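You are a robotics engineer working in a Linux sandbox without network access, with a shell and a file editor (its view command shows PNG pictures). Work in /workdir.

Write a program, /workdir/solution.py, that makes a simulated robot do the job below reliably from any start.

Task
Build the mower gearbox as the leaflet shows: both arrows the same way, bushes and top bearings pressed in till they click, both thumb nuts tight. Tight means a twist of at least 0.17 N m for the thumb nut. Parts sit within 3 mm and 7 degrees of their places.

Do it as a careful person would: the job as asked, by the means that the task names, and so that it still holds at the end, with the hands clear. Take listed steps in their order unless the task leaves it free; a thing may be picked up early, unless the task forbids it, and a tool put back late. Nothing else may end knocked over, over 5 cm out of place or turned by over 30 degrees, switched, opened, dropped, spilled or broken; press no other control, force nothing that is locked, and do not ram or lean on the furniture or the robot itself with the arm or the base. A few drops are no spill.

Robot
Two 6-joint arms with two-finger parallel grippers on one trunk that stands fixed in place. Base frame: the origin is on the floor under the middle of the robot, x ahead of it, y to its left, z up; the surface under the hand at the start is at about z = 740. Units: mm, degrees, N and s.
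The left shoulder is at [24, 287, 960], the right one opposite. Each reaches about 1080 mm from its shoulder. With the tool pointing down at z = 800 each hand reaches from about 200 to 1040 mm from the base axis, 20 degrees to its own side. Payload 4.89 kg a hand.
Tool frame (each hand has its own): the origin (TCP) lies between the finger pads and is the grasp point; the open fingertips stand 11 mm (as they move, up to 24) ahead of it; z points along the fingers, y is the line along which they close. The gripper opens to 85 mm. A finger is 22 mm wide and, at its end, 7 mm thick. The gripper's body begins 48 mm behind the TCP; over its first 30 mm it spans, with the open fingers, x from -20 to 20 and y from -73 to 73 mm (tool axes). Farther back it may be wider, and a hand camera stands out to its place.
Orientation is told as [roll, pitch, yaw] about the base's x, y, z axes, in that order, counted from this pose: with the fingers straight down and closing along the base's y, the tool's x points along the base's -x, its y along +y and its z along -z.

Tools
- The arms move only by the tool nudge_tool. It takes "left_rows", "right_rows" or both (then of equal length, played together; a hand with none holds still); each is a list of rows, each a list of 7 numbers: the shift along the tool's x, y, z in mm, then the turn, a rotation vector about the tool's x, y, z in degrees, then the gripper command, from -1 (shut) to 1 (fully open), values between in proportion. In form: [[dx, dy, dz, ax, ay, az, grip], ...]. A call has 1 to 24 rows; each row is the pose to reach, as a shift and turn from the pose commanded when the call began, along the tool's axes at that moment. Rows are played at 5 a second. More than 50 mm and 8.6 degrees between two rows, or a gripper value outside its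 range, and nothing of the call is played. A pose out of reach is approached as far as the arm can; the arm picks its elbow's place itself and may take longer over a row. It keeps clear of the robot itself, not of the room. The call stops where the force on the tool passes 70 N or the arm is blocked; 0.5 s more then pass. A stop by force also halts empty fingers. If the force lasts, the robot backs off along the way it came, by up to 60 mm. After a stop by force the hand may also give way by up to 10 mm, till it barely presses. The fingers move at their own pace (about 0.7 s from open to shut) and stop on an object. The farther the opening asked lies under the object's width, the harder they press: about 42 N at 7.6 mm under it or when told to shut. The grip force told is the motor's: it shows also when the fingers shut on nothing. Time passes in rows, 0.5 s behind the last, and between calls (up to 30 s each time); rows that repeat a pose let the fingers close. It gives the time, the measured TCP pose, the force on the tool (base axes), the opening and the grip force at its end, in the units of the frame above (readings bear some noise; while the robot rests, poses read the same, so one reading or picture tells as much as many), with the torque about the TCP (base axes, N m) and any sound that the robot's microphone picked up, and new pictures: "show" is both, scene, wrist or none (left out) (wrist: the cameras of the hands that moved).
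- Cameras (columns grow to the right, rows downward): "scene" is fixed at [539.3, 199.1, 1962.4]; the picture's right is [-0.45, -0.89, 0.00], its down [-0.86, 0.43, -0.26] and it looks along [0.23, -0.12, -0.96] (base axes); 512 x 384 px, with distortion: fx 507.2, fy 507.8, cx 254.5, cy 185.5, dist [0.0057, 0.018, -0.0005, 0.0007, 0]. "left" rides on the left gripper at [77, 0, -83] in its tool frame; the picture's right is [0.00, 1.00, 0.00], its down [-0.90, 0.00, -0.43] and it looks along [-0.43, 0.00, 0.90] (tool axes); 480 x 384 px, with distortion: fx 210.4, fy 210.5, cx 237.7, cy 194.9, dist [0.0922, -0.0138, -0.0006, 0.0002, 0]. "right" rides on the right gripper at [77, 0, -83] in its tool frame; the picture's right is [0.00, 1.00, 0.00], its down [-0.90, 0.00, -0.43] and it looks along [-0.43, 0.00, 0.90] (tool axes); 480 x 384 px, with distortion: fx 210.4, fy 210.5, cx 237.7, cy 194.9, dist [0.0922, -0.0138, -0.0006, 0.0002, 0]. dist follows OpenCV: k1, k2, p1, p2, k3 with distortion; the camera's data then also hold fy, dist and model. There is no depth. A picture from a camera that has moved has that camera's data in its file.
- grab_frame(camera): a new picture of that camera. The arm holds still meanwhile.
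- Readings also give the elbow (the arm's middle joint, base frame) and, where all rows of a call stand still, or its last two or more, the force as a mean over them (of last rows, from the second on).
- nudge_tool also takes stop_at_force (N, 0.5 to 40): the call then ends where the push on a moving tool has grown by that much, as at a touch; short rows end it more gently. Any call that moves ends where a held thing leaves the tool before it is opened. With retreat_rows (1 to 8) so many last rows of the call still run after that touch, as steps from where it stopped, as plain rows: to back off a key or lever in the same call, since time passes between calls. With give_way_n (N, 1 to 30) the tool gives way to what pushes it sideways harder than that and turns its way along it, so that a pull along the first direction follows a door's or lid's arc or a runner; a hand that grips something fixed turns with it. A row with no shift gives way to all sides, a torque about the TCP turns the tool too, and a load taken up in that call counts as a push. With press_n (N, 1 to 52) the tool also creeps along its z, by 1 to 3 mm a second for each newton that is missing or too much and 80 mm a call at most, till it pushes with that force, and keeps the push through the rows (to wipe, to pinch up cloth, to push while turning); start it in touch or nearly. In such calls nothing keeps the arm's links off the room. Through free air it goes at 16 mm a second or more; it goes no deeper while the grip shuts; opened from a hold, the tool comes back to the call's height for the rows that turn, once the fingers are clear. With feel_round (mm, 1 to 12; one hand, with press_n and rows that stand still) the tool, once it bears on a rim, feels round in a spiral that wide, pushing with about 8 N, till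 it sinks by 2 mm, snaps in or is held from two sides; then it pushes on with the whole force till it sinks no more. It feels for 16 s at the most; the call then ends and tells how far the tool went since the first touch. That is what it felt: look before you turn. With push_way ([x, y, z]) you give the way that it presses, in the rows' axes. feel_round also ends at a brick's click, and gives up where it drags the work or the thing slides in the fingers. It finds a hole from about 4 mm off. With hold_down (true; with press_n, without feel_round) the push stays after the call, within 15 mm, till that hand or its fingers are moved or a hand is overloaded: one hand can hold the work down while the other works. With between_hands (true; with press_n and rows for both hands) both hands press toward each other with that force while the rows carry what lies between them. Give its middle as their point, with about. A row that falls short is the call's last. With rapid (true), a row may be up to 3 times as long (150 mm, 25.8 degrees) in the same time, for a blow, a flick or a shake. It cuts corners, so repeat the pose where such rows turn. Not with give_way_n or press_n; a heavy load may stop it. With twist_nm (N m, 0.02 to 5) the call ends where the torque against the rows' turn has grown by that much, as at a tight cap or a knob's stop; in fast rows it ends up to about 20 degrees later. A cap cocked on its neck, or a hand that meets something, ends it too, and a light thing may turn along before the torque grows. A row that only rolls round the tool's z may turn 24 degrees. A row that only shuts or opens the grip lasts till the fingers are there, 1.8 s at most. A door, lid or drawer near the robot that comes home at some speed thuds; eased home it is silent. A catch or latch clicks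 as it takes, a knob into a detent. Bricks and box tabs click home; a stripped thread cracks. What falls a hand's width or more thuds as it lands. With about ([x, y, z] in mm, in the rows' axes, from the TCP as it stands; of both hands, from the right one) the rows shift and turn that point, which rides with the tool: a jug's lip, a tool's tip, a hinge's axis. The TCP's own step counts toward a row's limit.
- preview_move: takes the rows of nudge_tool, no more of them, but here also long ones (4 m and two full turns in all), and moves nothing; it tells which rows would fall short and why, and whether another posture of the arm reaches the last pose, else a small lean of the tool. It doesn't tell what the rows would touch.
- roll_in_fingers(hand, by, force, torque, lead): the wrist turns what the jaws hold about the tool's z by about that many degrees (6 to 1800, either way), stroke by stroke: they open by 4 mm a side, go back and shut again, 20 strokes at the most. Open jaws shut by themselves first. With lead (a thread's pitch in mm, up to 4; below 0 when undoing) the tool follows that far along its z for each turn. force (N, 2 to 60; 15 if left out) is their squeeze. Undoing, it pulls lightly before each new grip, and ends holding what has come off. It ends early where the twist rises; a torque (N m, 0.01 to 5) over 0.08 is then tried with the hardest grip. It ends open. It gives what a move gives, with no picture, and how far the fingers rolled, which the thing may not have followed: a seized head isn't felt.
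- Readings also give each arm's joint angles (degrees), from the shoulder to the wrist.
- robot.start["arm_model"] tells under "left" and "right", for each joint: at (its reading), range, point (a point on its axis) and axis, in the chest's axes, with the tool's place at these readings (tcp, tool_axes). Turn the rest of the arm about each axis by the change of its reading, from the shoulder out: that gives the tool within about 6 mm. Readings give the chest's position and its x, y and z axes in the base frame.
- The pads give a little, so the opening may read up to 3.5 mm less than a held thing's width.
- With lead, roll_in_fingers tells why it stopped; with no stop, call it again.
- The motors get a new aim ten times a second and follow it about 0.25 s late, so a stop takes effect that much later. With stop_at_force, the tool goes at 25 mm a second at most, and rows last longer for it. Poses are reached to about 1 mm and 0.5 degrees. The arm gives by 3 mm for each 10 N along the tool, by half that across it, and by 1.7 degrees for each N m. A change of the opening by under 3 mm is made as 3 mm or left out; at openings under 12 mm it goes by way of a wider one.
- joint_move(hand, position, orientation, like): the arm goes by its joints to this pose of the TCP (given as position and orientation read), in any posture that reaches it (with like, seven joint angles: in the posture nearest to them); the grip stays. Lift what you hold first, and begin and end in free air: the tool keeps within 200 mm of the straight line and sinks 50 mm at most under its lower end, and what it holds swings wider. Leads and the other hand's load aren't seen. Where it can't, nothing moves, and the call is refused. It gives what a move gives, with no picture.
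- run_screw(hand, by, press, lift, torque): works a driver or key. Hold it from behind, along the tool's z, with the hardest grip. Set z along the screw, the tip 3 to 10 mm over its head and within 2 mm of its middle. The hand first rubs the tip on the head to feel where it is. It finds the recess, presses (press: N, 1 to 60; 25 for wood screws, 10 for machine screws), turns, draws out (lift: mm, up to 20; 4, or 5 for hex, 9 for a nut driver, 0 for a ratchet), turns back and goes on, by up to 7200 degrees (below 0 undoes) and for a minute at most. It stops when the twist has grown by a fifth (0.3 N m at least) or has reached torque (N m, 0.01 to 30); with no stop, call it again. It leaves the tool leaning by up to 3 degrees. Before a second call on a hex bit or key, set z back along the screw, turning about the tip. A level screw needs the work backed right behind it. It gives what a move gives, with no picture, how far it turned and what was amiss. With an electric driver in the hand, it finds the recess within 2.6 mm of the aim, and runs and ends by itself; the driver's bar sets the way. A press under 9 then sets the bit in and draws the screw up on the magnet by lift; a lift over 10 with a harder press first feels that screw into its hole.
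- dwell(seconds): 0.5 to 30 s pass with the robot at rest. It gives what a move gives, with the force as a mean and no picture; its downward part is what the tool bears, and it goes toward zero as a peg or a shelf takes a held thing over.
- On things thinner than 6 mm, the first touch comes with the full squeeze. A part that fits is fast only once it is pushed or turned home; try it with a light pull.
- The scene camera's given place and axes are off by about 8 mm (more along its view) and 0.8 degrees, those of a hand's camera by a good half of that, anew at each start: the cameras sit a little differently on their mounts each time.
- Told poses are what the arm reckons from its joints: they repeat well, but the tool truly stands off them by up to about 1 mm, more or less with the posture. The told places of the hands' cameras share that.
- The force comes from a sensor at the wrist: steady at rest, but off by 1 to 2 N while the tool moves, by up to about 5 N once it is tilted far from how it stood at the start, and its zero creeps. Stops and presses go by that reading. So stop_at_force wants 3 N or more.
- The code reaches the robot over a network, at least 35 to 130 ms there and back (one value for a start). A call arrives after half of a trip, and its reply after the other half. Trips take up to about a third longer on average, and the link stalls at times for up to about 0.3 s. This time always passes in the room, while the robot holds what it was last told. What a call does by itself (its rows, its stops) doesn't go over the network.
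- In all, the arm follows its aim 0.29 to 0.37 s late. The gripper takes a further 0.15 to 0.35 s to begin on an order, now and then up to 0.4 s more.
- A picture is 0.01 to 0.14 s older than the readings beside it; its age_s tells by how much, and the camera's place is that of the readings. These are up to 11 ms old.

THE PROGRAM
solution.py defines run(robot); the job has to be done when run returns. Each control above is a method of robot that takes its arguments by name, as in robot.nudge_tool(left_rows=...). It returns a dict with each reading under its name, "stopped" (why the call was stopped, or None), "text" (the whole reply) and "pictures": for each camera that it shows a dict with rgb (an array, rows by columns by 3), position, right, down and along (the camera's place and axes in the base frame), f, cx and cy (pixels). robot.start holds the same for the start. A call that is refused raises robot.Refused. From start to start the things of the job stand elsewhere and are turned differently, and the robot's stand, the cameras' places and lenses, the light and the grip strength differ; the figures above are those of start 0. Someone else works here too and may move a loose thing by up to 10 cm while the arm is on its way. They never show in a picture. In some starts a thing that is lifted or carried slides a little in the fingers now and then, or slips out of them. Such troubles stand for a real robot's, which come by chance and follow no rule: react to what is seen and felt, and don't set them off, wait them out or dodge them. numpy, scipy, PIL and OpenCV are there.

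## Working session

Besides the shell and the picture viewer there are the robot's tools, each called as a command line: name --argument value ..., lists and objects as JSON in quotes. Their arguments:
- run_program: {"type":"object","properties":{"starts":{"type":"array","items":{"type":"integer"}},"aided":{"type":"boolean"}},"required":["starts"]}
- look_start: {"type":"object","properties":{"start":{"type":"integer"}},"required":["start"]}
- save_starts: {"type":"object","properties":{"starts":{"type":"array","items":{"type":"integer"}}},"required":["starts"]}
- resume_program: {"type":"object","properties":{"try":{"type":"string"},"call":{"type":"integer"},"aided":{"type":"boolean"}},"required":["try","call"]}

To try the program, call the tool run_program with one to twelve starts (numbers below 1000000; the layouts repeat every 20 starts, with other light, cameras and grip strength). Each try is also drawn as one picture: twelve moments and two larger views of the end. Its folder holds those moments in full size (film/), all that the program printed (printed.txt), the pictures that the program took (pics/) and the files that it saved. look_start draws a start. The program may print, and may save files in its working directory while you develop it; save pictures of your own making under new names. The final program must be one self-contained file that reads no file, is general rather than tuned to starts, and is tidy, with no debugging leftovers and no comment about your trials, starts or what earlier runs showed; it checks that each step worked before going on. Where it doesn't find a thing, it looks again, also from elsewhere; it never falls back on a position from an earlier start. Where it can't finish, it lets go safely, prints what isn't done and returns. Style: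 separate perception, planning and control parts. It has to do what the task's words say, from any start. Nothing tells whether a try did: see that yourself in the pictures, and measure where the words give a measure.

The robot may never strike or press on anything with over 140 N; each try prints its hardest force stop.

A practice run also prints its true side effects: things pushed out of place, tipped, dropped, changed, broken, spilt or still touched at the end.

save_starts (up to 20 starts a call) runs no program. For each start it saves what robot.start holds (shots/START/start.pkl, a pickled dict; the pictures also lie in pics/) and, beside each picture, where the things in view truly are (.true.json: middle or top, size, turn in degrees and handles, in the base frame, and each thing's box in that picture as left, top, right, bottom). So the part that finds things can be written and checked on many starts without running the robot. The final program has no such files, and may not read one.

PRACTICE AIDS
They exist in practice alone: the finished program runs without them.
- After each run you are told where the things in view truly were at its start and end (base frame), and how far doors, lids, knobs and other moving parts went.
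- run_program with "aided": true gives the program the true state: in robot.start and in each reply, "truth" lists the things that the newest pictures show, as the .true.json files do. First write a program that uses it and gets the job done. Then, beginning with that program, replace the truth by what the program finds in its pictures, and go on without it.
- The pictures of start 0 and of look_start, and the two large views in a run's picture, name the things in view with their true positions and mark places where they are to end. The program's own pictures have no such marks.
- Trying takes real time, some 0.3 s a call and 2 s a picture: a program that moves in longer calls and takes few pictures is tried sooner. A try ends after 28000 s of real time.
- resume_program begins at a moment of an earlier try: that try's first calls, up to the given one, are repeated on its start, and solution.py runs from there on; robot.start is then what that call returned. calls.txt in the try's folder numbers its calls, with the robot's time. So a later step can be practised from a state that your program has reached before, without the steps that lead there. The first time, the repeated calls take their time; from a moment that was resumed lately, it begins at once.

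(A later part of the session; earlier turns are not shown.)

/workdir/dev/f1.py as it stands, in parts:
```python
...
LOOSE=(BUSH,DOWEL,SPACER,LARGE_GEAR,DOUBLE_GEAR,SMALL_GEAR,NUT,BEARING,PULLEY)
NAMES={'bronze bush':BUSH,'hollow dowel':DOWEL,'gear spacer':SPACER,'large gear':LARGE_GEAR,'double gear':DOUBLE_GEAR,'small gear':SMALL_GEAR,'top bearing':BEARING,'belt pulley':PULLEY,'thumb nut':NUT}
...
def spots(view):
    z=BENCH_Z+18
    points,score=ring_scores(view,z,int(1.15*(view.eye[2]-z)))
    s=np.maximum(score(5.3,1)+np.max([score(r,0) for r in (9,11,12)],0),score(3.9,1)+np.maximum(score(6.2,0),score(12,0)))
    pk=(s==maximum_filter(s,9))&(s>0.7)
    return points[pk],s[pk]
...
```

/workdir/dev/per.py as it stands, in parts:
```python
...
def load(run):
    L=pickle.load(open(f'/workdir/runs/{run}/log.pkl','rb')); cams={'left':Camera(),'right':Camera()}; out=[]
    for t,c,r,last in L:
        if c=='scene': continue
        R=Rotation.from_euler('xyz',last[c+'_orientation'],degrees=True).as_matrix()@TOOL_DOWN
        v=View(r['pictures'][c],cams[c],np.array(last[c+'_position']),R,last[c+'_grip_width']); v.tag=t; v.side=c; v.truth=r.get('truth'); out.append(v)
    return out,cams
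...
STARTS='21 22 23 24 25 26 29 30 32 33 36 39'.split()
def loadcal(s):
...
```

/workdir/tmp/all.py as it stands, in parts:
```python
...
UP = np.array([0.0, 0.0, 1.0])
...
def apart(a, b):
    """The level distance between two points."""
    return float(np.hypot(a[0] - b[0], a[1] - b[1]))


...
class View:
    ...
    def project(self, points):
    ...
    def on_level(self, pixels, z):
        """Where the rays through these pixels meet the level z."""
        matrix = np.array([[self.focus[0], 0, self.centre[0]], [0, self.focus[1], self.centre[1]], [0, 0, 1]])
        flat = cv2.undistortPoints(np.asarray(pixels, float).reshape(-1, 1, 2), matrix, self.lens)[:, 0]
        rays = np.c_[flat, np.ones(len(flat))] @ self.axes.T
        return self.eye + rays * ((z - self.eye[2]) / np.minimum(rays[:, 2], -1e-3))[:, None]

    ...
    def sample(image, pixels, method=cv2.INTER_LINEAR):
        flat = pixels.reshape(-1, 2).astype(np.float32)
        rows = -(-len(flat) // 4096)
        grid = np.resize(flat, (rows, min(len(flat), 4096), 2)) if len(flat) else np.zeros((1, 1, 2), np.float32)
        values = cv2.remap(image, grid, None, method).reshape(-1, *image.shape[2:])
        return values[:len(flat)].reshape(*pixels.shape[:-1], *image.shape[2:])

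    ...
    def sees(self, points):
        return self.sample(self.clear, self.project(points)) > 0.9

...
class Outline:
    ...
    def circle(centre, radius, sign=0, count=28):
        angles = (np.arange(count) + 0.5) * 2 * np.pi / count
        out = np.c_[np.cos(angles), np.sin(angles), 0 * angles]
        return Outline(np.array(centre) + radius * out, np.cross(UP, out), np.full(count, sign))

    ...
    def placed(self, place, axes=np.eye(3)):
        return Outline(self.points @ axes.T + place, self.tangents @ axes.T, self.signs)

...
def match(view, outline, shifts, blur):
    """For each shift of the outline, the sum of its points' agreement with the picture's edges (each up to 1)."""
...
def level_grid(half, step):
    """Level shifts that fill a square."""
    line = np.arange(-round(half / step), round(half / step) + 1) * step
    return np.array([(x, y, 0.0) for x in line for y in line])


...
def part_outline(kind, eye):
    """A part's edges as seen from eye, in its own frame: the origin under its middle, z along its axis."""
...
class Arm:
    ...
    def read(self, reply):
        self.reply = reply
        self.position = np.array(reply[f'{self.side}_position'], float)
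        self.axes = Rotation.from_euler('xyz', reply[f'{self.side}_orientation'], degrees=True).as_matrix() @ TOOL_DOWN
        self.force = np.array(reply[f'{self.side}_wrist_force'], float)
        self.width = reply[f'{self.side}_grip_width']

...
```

```bash
cd /workdir; cat > dev/f2.py <<'E'
__name__='x'; exec(open('/workdir/dev/f1.py').read())
def ringpts(r,z,n=24):
    a=np.arange(n)*2*np.pi/n; return np.c_[r*np.cos(a),r*np.sin(a),np.full(n,z)]
def judge(views,kind,foot):
    shifts=level_grid(3,1.0); tot=0;n=0
    for v in views:
        o=part_outline(kind,v.eye-foot).placed(foot)
        tot=tot+match(v,o,shifts,0.8); n+=v.sees(o.points).sum()
    i=np.argmax(tot); return foot+shifts[i],tot[i]/max(n,1),n
rows=[]
for s in sys.argv[1:]:
    vs,cams,base,th=loadcal(s); t0=time.time()
    vs=[v for v in vs if v.tag=='survey']
    C=sorted([(sc,i,tuple(p)) for i,v in enumerate(vs) for p,sc in zip(*spots(v)) if sc>1.3],reverse=True)
    done=[]
    for sc,i,p in C:
        p=np.array(p); v=vs[i]
        if any(apart(p,d)<12 for d in done): continue
        done.append(p)
        V=sorted([w for w in vs if w.sees(p+level_grid(10,10)).mean()>.7],key=lambda w:apart(w.eye,p))[:4] or [v]
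        res={}
        for k in LOOSE:
            g=v.on_level(v.project(p),740+k.height-k.mouth)[0]; g[2]=740
            f,q,n=judge(V,k,g)
            rr=(k.bore+k.rims[0][1])/2
            hue=[np.median(w.sample(w.hues,w.project(f+ringpts(rr,k.height))),0) for w in V]
            res[k.name]=(f,q,n,np.array(hue))
        tn=[NAMES[t['name']].name for t in th if t['name'] in NAMES and apart(t['centre'],p)<12]
        body=min([ (apart(t['centre'],p),t['name']) for t in th if t['name'] in('gearbox base','gearbox cover')])
        rows.append((s,p,sc,tn[0] if tn else ('body' if body[0]<125 else '?'),res,len(V)))
    print(s,len(done),time.time()-t0)
pickle.dump(rows,open(f'/workdir/tmp/rows{sys.argv[1]}.pkl','wb'))
E
(python3 dev/f2.py 21 22 23 24 25 26 > tmp/o1 &  python3 dev/f2.py 29 30 32 33 36 39 > tmp/o2; wait); cat tmp/o1 tmp/o2
python3 - <<'E'
import pickle,numpy as np,collections
np.set_printoptions(suppress=True,precision=2,linewidth=200)
rows=pickle.load(open('/workdir/tmp/rows21.pkl','rb'))+pickle.load(open('/workdir/tmp/rows29.pkl','rb'))
K=list(rows[0][4]); print(K)
G=collections.defaultdict(list)
for r in rows:
    lab=r[3]
    if lab in('?','body'):
        b=max(K,key=lambda k:r[4][k][1])
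        if r[4][b][1]>.62 and b in('thumb nut','top bearing'): lab=b
    G[lab].append(r)
for lab,R in G.items():
    Q=np.array([[r[4][k][1] for k in K] for r in R])
    print(f'{lab:12s}',len(R),'mean',Q.mean(0),'max',Q.max(0))
    if lab in K:
        i=K.index(lab); m=Q[:,i]-np.delete(Q,i,1).max(1); H=np.array([np.median(r[4][lab][3],0) for r in R]); A=np.vstack([r[4][lab][3] for r in R])
        print('      min',Q[:,i].min().round(2),'margin',np.sort(m)[:4],'hue',H.min(0),H.max(0),'single',A.min(0),A.max(0))
E
```

```text
21 52 5.773752689361572
22 41 5.223927974700928
23 43 5.3616321086883545
24 44 5.413676977157593
25 39 5.093212604522705
26 51 5.756258964538574
29 51 5.666313409805298
30 45 5.238585948944092
32 53 5.823893785476685
33 50 5.616733074188232
36 45 5.392502069473267
39 39 4.948136806488037
['bush', 'dowel', 'spacer', 'large gear', 'double gear', 'small gear', 'thumb nut', 'top bearing', 'pulley']
large gear   12 mean [0.55 0.73 0.33 0.65 0.3  0.65 0.36 0.52 0.46] max [0.67 0.79 0.52 0.68 0.43 0.75 0.59 0.72 0.57]
      min 0.6 margin [-0.13 -0.12 -0.11 -0.11] hue [-0.28  0.34] [-0.17  0.44] single [-0.3   0.33] [-0.15  0.47]
top bearing  34 mean [0.83 0.52 0.67 0.35 0.19 0.78 0.81 0.89 0.34] max [0.9  0.78 0.86 0.44 0.32 0.9  0.9  0.94 0.41]
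      min 0.82 margin [-0.02 -0.01  0.    0.01] hue [-0.32  0.21] [-0.13  0.44] single [-0.32  0.16] [-0.03  0.46]
bush         36 mean [0.76 0.52 0.63 0.33 0.17 0.74 0.64 0.67 0.3 ] max [0.84 0.71 0.76 0.44 0.26 0.92 0.74 0.76 0.4 ]
      min 0.65 margin [-0.13 -0.07 -0.04 -0.03] hue [-0.14 -0.3 ] [0.31 0.09] single [-0.28 -0.37] [0.41 0.31]
small gear   12 mean [0.64 0.62 0.4  0.44 0.18 0.79 0.36 0.48 0.37] max [0.71 0.7  0.72 0.5  0.25 0.85 0.46 0.53 0.42]
      min 0.77 margin [0.05 0.1  0.12 0.13] hue [-0.29  0.32] [-0.14  0.45] single [-0.3   0.26] [-0.1   0.45]
body         166 mean [0.19 0.23 0.21 0.15 0.11 0.24 0.17 0.17 0.12] max [0.34 0.44 0.37 0.3  0.27 0.47 0.33 0.34 0.27]
?            201 mean [0.13 0.21 0.19 0.1  0.09 0.17 0.14 0.11 0.08] max [0.89 0.76 0.77 0.47 0.56 0.89 0.85 0.86 0.41]
pulley       12 mean [0.44 0.69 0.31 0.6  0.4  0.48 0.32 0.42 0.75] max [0.51 0.8  0.4  0.64 0.49 0.54 0.49 0.52 0.8 ]
      min 0.69 margin [-0.04 -0.   -0.    0.01] hue [-0.31  0.36] [-0.23  0.41] single [-0.32  0.23] [-0.12  0.42]
spacer       13 mean [0.38 0.25 0.84 0.12 0.12 0.24 0.53 0.41 0.13] max [0.48 0.47 0.89 0.19 0.17 0.38 0.62 0.51 0.17]
      min 0.79 margin [0.22 0.25 0.26 0.26] hue [-0.28  0.31] [-0.22  0.39] single [-0.28  0.27] [-0.21  0.39]
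thumb nut    23 mean [0.69 0.33 0.62 0.24 0.21 0.53 0.83 0.66 0.25] max [0.87 0.51 0.73 0.33 0.32 0.79 0.89 0.76 0.32]
      min 0.75 margin [0.03 0.03 0.03 0.03] hue [-0.29 -0.58] [0.09 0.4 ] single [-0.32 -0.64] [0.14 0.44]
double gear  16 mean [0.27 0.26 0.28 0.32 0.6  0.31 0.27 0.25 0.33] max [0.36 0.36 0.5  0.47 0.7  0.46 0.43 0.38 0.45]
      min 0.53 margin [0.08 0.12 0.12 0.2 ] hue [-0.29 -0.64] [0.09 0.08] single [-0.29 -0.66] [0.12 0.41]
dowel        28 mean [0.28 0.71 0.34 0.13 0.08 0.24 0.28 0.26 0.12] max [0.42 0.86 0.5  0.2  0.18 0.35 0.39 0.35 0.18]
      min 0.14 margin [-0.23 -0.15 -0.11 -0.03] hue [-0.23 -0.05] [0.05 0.4 ] single [-0.24 -0.06] [0.1  0.41]
```

```bash
cd /workdir; python3 - <<'E'
import json,glob,numpy as np
for s in range(20):
    th={}
    for f in glob.glob(f'/workdir/shots/{s}/pics/*.true.json'):
        for t in json.load(open(f))['things']: th[(t['name'],tuple(t['centre']))]=t
    T=list(th.values())
    g=lambda n:[(int(t['centre'][0]),int(t['centre'][1])) for t in T if t['name']==n]
    y=lambda n:[int(t['yaw']) for t in T if t['name']==n][0]
    d=lambda p:int(min(np.hypot(p[0]-60,p[1]-420),np.hypot(p[0]-60,p[1]+420)))
    far=[(t['name'][-6:],d(t['centre'])) for t in T if d(t['centre'])>915 and 'base' not in t['name']]
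    print(s,'base',g('gearbox base')[0],y('gearbox base'),'cover',g('gearbox cover')[0],y('gearbox cover'),'long',g('long shaft'),'short',g('short shaft'),far)
E
python3 - <<'E'
import pickle,numpy as np,collections
np.set_printoptions(suppress=True,precision=2,linewidth=200)
rows=pickle.load(open('/workdir/tmp/rows21.pkl','rb'))+pickle.load(open('/workdir/tmp/rows29.pkl','rb'))
K=list(rows[0][4])
G=collections.defaultdict(list)
for r in rows:
    lab=r[3]
    if lab in('?','body'):
        b=max(K,key=lambda k:r[4][k][1])
        if r[4][b][1]>.62 and b in('thumb nut','top bearing'): lab=b
    G[lab].append(r)
print(K)
for lab,R in G.items():
    Q=np.array([[(r[4][k][1]-.42)*r[4][k][2]/r[5] for k in K] for r in R])
    print(f'{lab:12s}',len(R),'mean',Q.mean(0).round(0),'max',Q.max(0).round(0))
    if lab in K:
        i=K.index(lab); m=Q[:,i]-np.delete(Q,i,1).max(1)
        print('      min',np.sort(Q[:,i])[:3].round(0),'margin',np.sort(m)[:6].round(0))
E
```

```text
0 base (877, -93) 3 cover (918, -306) 166 long [(873, 214)] short [(893, 179), (912, 144)] [(' dowel', 932), ('e bush', 950)]
1 base (816, -38) -87 cover (812, -407) 66 long [(1012, 208)] short [(1027, 171), (1042, 134)] [(' shaft', 975), (' shaft', 998), (' shaft', 1022), (' dowel', 1018), ('e bush', 917)]
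2 base (932, -42) 62 cover (949, -367) -67 long [(930, 230)] short [(925, 190), (920, 151)] [('e gear', 997)]
3 base (844, -40) -95 cover (927, -311) -90 long [(941, 252)] short [(938, 212), (934, 172)] [('e bush', 967)]
4 base (898, -29) -123 cover (867, -327) -1 long [(895, 229)] short [(902, 190), (909, 151)] [('e bush', 937)]
5 base (814, -8) 179 cover (828, -316) 92 long [(920, 190)] short [(920, 150), (920, 110)] [('spacer', 1000), ('e gear', 919), ('l gear', 980)]
6 base (838, -52) -79 cover (933, -335) 115 long [(955, 204)] short [(936, 169), (918, 133)] [(' shaft', 920), (' dowel', 989), ('e bush', 973)]
7 base (770, 81) -38 cover (979, -221) -10 long [(914, 445)] short [(917, 405), (920, 365)] [(' cover', 940), ('e bush', 919)]
8 base (822, 45) -87 cover (940, -306) -68 long [(886, 313)] short [(872, 275), (857, 238)] [('spacer', 933), ('e bush', 995)]
9 base (819, -157) -176 cover (967, -412) -78 long [(824, 90)] short [(837, 53), (850, 15)] [('e gear', 920), ('earing', 987)]
10 base (832, 83) -87 cover (948, -2) 92 long [(902, 388)] short [(901, 348), (900, 308)] [('e gear', 926), (' cover', 981)]
11 base (718, 4) 173 cover (909, -395) 110 long [(852, 286)] short [(826, 255), (800, 225)] [('e bush', 934)]
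12 base (912, -39) -41 cover (940, -348) 126 long [(921, 330)] short [(940, 295), (958, 259)] []
13 base (760, -94) 88 cover (922, -415) 26 long [(874, 190)] short [(861, 152), (847, 115)] [(' dowel', 1019), ('e bush', 1001)]
14 base (870, 33) -91 cover (942, -335) 144 long [(919, 283)] short [(904, 246), (888, 209)] [('e bush', 996)]
15 base (839, -74) -83 cover (864, -372) -83 long [(905, 203)] short [(911, 163), (918, 124)] [(' dowel', 918), ('e bush', 951), ('earing', 976)]
16 base (857, -84) 135 cover (846, -346) 61 long [(927, 283)] short [(932, 243), (937, 204)] [(' dowel', 948), ('earing', 1018)]
17 base (741, 47) 180 cover (823, -345) -22 long [(918, 241)] short [(914, 201), (910, 161)] [('e gear', 1011), ('e bush', 930)]
18 base (830, 50) -90 cover (942, -216) 134 long [(896, 365)] short [(895, 325), (895, 285)] [('l gear', 980), (' dowel', 928), ('e bush', 953)]
19 base (862, -3) 172 cover (998, -250) -20 long [(817, 271)] short [(832, 233), (846, 196)] [(' cover', 953)]
['bush', 'dowel', 'spacer', 'large gear', 'double gear', 'small gear', 'thumb nut', 'top bearing', 'pulley']
large gear   12 mean [ 11.  18.  -6.  24. -12.  13.  -5.  11.   5.] max [20. 22.  7. 29.  1. 19. 14. 33. 22.]
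      min [20. 21. 22.] margin [-4. -0.  1.  3.  4.  4.]
top bearing  34 mean [ 34.   6.  17.  -7. -23.  21.  32.  54. -11.] max [ 38.  21.  30.   2. -10.  28.  39.  63.  -2.]
      min [48. 50. 50.] margin [16. 16. 17. 17. 17. 17.]
bush         36 mean [ 28.   6.  14.  -9. -26.  19.  18.  28. -17.] max [ 33.  17.  23.   3. -16.  28.  27.  37.  -2.]
      min [19. 23. 23.] margin [-6. -5. -4. -3. -3. -3.]
small gear   12 mean [ 18.  12.  -2.   2. -25.  22.  -5.   7.  -7.] max [ 23.  16.  20.   9. -18.  26.   3.  12.   1.]
      min [20. 21. 21.] margin [-3.  3.  3.  3.  4.  5.]
body         166 mean [-20. -12. -14. -29. -32. -11. -21. -29. -43.] max [ -6.   1.  -4. -13. -16.   3.  -8.  -9. -22.]
?            201 mean [-24. -13. -15. -35. -34. -15. -23. -37. -50.] max [35. 19. 23.  5. 14. 27. 35. 48. -2.]
pulley       12 mean [ 1. 16. -7. 20. -2.  4. -8. -0. 48.] max [ 7. 21. -1. 24.  7.  7.  6. 11. 55.]
      min [40. 44. 46.] margin [22. 24. 24. 25. 25. 26.]
spacer       13 mean [ -3. -10.  29. -32. -31. -10.   9.  -1. -43.] max [  5.   3.  32. -25. -27.  -3.  17.  11. -36.]
      min [25. 26. 27.] margin [11. 14. 16. 16. 16. 18.]
thumb nut    23 mean [ 22.  -5.  14. -19. -22.   6.  33.  28. -25.] max [ 35.   5.  20. -10. -11.  21.  38.  38. -14.]
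      min [28. 30. 30.] margin [-0.  0.  0.  1.  2.  3.]
double gear  16 mean [-12. -10.  -9. -10.  18.  -7. -12. -19. -13.] max [-5. -3.  5.  5. 29.  2.  1. -5.  4.]
      min [11. 11. 12.] margin [11. 11. 12. 17. 19. 22.]
dowel        28 mean [-12.  18.  -5. -31. -35. -10. -11. -19. -44.] max [ -0.  27.   5. -23. -22.  -4.  -2.  -8. -34.]
      min [-17. -11. -10.] margin [-14.  -9.  -6.  -2.  16.  19.]
```

```bash
cd /workdir; cat > dev/f3.py <<'E'
__name__='x'; exec(open('/workdir/dev/f1.py').read())
def ringpts(r,z,n=24):
    a=np.arange(n)*2*np.pi/n; return np.c_[r*np.cos(a),r*np.sin(a),np.full(n,z)]
rows=pickle.load(open('/workdir/tmp/rows21.pkl','rb'))+pickle.load(open('/workdir/tmp/rows29.pkl','rb'))
KK={k.name:k for k in LOOSE}
im=np.full((800,800,3),255,np.uint8); col={'bush':(0,0,255),'thumb nut':(0,200,200),'double gear':(0,160,0),'small gear':(90,90,90),'top bearing':(255,0,0),'large gear':(200,0,200),'pulley':(200,200,0),'spacer':(255,150,150)}
crops=[]
for s in STARTS:
    vs,cams,base,th=loadcal(s); vs=[v for v in vs if v.tag=='survey']
    for r in rows:
        if r[0]!=s: continue
        lab=r[3]
        if lab in('?','body'):
            b=max(KK,key=lambda k:r[4][k][1])
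            if r[4][b][1]>.75 and b in('thumb nut','top bearing'): lab=b
        if lab not in col or r[4][lab][1]<.55: continue
        k=KK[lab]; f=r[4][lab][0]
        V=sorted([w for w in vs if w.sees(f+18*UP+level_grid(10,10)).mean()>.7],key=lambda w:apart(w.eye,f))[:4]
        for w in V:
            px=w.project(f+ringpts((k.bore+k.rims[0][1])/2,k.height))
            h=w.sample(w.hues,px); c=w.sample(w.rgb,px).max(1)
            sat=(c>245).mean()>.5
            h=np.median(h,0); p=(int(400+h[0]*500),int(400-h[1]*500))
            if sat: cv2.drawMarker(im,p,col[lab],cv2.MARKER_TILTED_CROSS,7)
            else: cv2.circle(im,p,3,col[lab],-1)
cv2.drawMarker(im,(400,400),(0,0,0),cv2.MARKER_CROSS,800)
cv2.imwrite('/workdir/tmp/a.png',im)
E
python3 dev/f3.py
```

```text
(no output)
```

View /workdir/tmp/a.png

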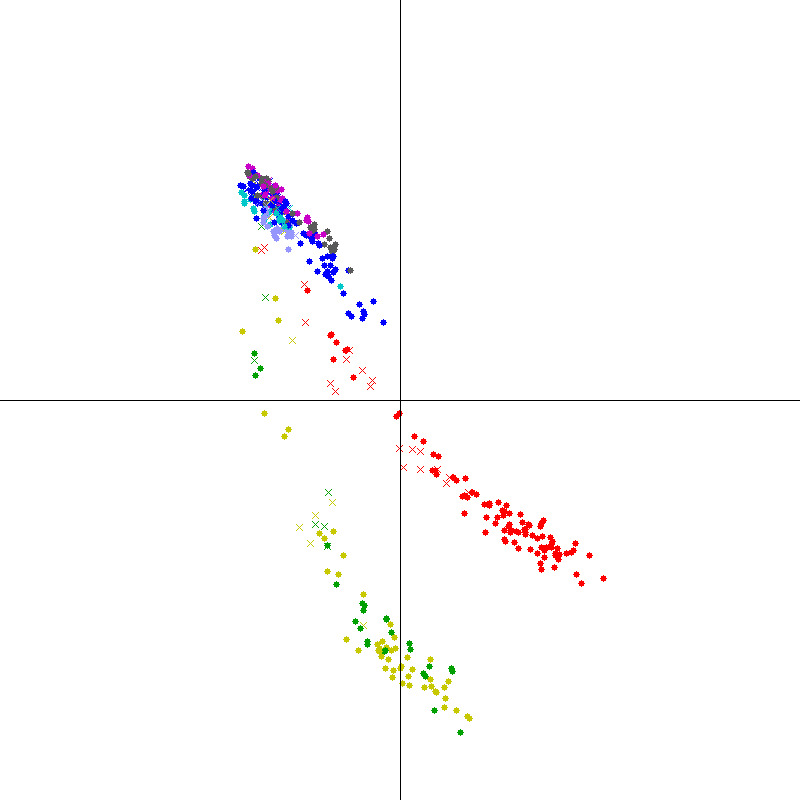

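```bash
cd /workdir; grep -h "heard\|!!" runs/01*/printed.txt | cut -c1-260 | head -20; python3 - <<'E'
import pickle
L=pickle.load(open('/workdir/runs/020_start21/log.pkl','rb'))
r=L[3][3]; print({k:v for k,v in r.items() if k not in('text','truth','pictures')}); print(r['text'][:1500])
print(L[3][2]['text'][:600]); print({k:v for k,v in L[3][2]['pictures']['right'].items() if k!='rgb'})
E
cat dev/m2.py; tail -5 runs/020_start21/calls.txt
```

```text
press 25   [808.  -70.  790.3] tip 25.6 F [ 0.9 -0.6 20.5] M [-0.13, 0.05, -0.05] w 10.8  ['heard: snap'] t 180.4
in -54     [802.3 -26.5 818.8] tip 55.2 F [-4.7  9.  17.7] M [0.0, 0.19, -0.05] w 22.3  ['heard: pop'] t 434.0
press 20   [808.5 -70.5 813. ] tip 49.2 F [-3.9  2.2 20.5] M [0.18, 0.37, 0.02] w 13.7  ['heard: snap'] t 493.5
press 35   [803.1 -28.7 822. ] tip 58.2 F [-5.3  3.5 34.2] M [0.03, 0.3, 0.02] w 13.7  ['heard: snap'] t 505.2
   !! right 640.0 [ 792.5 -136.2  830.9] [-1.1  0.4 -0.4] [] the jaws are shut, and hold nothing
   !! right 642.2 [ 792.6 -136.2  830.9] [-1.2  0.4 -0.6] [] the jaws are shut, and hold nothing
   !! right 644.5 [ 792.5 -136.2  830.9] [-0.9  0.1 -0.7] [] the jaws are shut, and hold nothing
   !! right 753.2 [ 815.8 -124.2  838.4] [-0.8  0.5  0. ] [] the twist at the wrist rose to the torque asked for
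   !! right 934.5 [790.3  58.4 842.9] [-0.7  0.6  0.4] [] the twist at the wrist rose to the torque asked for
   !! right 977.3 [808.5 -69.  847.2] [-5.1 -2.  24.7] ['heard: snap'] 
press 25   [808.5 -69.  847.2] tip 82.5 F [-5.1 -2.  24.7] M [-0.07, 0.18, 0.01] w 13.2  ['heard: snap'] t 977.3
   !! right 1017.7 [802.5 -26.4 847.1] [-5.9 -2.7 25.9] ['heard: snap'] 
press 25   [802.5 -26.4 847.1] tip 82.4 F [-5.9 -2.7 25.9] M [-0.05, 0.09, 0.0] w 13.9  ['heard: snap'] t 1017.7
{'stopped': None, 'clock': 11.7, 'left_position': [560.0, 519.9, 1000.1], 'left_orientation': [0.0, 0.0, 0.0], 'left_wrist_force': [0.3, -0.5, -0.1], 'left_moment': [0.08, 0.05, 0.0], 'left_grip_width': 85.2, 'left_grasp_force': 0.1, 'left_joint angles': [-26.5, 3.5, 0.0, 107.7, 111.3, 90.0, -26.6], 'left_elbow': [86.9, 425.0, 1383.9], 'right_position': [860.0, -177.2, 882.4], 'right_orientation': [-0.3, 25.0, -151.3], 'right_wrist_force': [1.2, -0.5, -0.3], 'right_moment': [0.1, 0.16, 0.05], 'right_grip_width': 85.2, 'right_grasp_force': 0.1, 'right_joint angles': [4.7, 44.2, 0.0, 76.8, 143.9, 79.8, 158.0], 'right_elbow': [355.0, -389.1, 1264.9], "right joints allow a turn about the tool's z of": [10.0, -330.0], 'chest position': [0.1, -0.2, 959.9], 'chest axes': [[1.0, 0.0, 0.0], [0.0, 1.0, 0.0], [0.0, 0.0, 1.0]]}
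clock: 11.7
left_position: [560.0, 519.9, 1000.1]
left_orientation: [0.0, 0.0, 0.0]
left_wrist_force: [0.3, -0.5, -0.1]
left_moment: [0.08, 0.05, 0.0]
left_grip_width: 85.2
left_grasp_force: 0.1
left_joint angles: [-26.5, 3.5, 0.0, 107.7, 111.3, 90.0, -26.6]
left_elbow: [86.9, 425.0, 1383.9]
right_position: [860.0, -177.2, 882.4]
right_orientation: [-0.3, 25.0, -151.3]
right_wrist_force: [1.2, -0.5, -0.3]
right_moment: [0.1, 0.16, 0.05]
right_grip_width: 85.2
right_grasp_force: 0.1
right_joint angles: [4.7, 44.2, 0.0, 76.8, 143.9, 79.8, 158.0]
right_elbow: [355.0, -389.1, 1264.9]
right joints allow a turn about the tool's z of: [10.0, -330.0]
chest position: [0.1, -0.2, 959.9]
chest axes: [[1.0, 0.0, 0.0], [0.0, 1.0, 0.0], [0.0, 0.0, 1.0]]
taken
{'position': array([ 890.5, -161.4,  990.7]), 'right': array([ 0.4832, -0.8755, -0.0056]), 'down': array([-0.8755, -0.4833,  0.0097]), 'along': array([-1.12e-02,  1.00e-04, -1.00e+00]), 'f': 210.4, 'cx': 237.7, 'cy': 194.9, 'fy': 210.5, 'dist': array([ 0.0922, -0.0138, -0.0006,  0.0002,  0.    ]), 'model': 'radial', 'age_s': 0.019}
def run(robot):
    L, R = setup(robot); R.aim_where_it_is(); go(R, R.pose.raised(40))
    base = Frame(np.array([802.2, -27.3, R.z]), 98.06)
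    pick(R, NUT, (694, 27), -90, H=900)
    base = see_top(R, base, base.yaw, 20)
    q = carry_pose(R, base.point(STUDS[0], 0, 87), 120)
    R.travel(q.raised(12), 900); R.move(q.raised(3), 5)
    R.move(q.raised(-10), 1, stop_at_force=4); show(R, 'touch')
    for k in range(3):
        R.read(robot.roll_in_fingers(hand='right', by=1800, force=15, torque=0.26, lead=1.25)); show(R, 'roll'); print(R.reply['text'].split('chest axes')[1][50:], R.reply['right_orientation'])
        if R.reply['stopped']: break
    R.aim_where_it_is(); R.set_opening(0); show(R, 'grip'); y = R.pose.yaw
    for k in range(6):
        R.follow(R.line(R.pose, replace(R.pose, yaw=R.pose.yaw - 1.5), 5, 1)); show(R, 'twist'); print(R.reply['right_orientation'])
        if abs(R.reply['right_moment'][2]) > .3: break
    R.set_opening(36); go(R, R.pose.raised(40))
    az = R.reach.azimuth(np.array([952, 58, 760.]))
    for xy, yaw, tilt, u, top in (((736, -237), 90, 0, HOLES[2], 81), ((614, -170), 0, 0, HOLES[1], 81), ((952, 58), az + 165, -36, HOLES[0], 101)):
        pick(R, BEARING, xy, yaw, tilt, H=900)
        if tilt:
            q = carry_pose(R, [690, -100, R.z], yaw); R.travel(q.raised(8), 900); R.move(q.raised(-3), 2, stop_at_force=4); R.set_opening(40); go(R, R.pose.raised(30))
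            pick(R, BEARING, (690, -100), -90, 0, H=900)
        base = see_top(R, base, base.yaw, 0)
        q = carry_pose(R, base.point(u, 0, 74), base.yaw)
        R.travel(q.raised(top - 74 + 12), 910); R.move(q.raised(top - 74 + 3), 5); R.look('hover')
        lower(R, q, (top - 77, 1, -2, -5, -8, -10), 4); R.set_opening(36); R.look('in'); go(R, R.pose.raised(15))
        press(R, base.point(u, 0, 82), base.yaw, 13); go(R, R.pose.raised(20))
    pick(R, PULLEY, (744, -326), 0, H=900)
    base = see_top(R, base, base.yaw, 0)
    q = carry_pose(R, base.point(HOLES[0], 0, 101), base.yaw)
    R.travel(q.raised(12), 920); R.move(q.raised(3), 5); R.look('hover')
    lower(R, q, (-2, -6, -12, -17, -19, -21), 4); R.set_opening(36); go(R, R.pose.raised(25))
    for yaw, tilt in ((0, 15), (base.yaw, 0)):
        R.travel(R.reach.nearest(sighting(base.point(0, 0, 70), 190, yaw, tilt)), 910); R.look('end')
    park(R); save()
68 78.0 s nudge_tool
69 78.1 s grab_frame
70 79.6 s nudge_tool
71 79.7 s grab_frame
72 85.8 s nudge_tool
```

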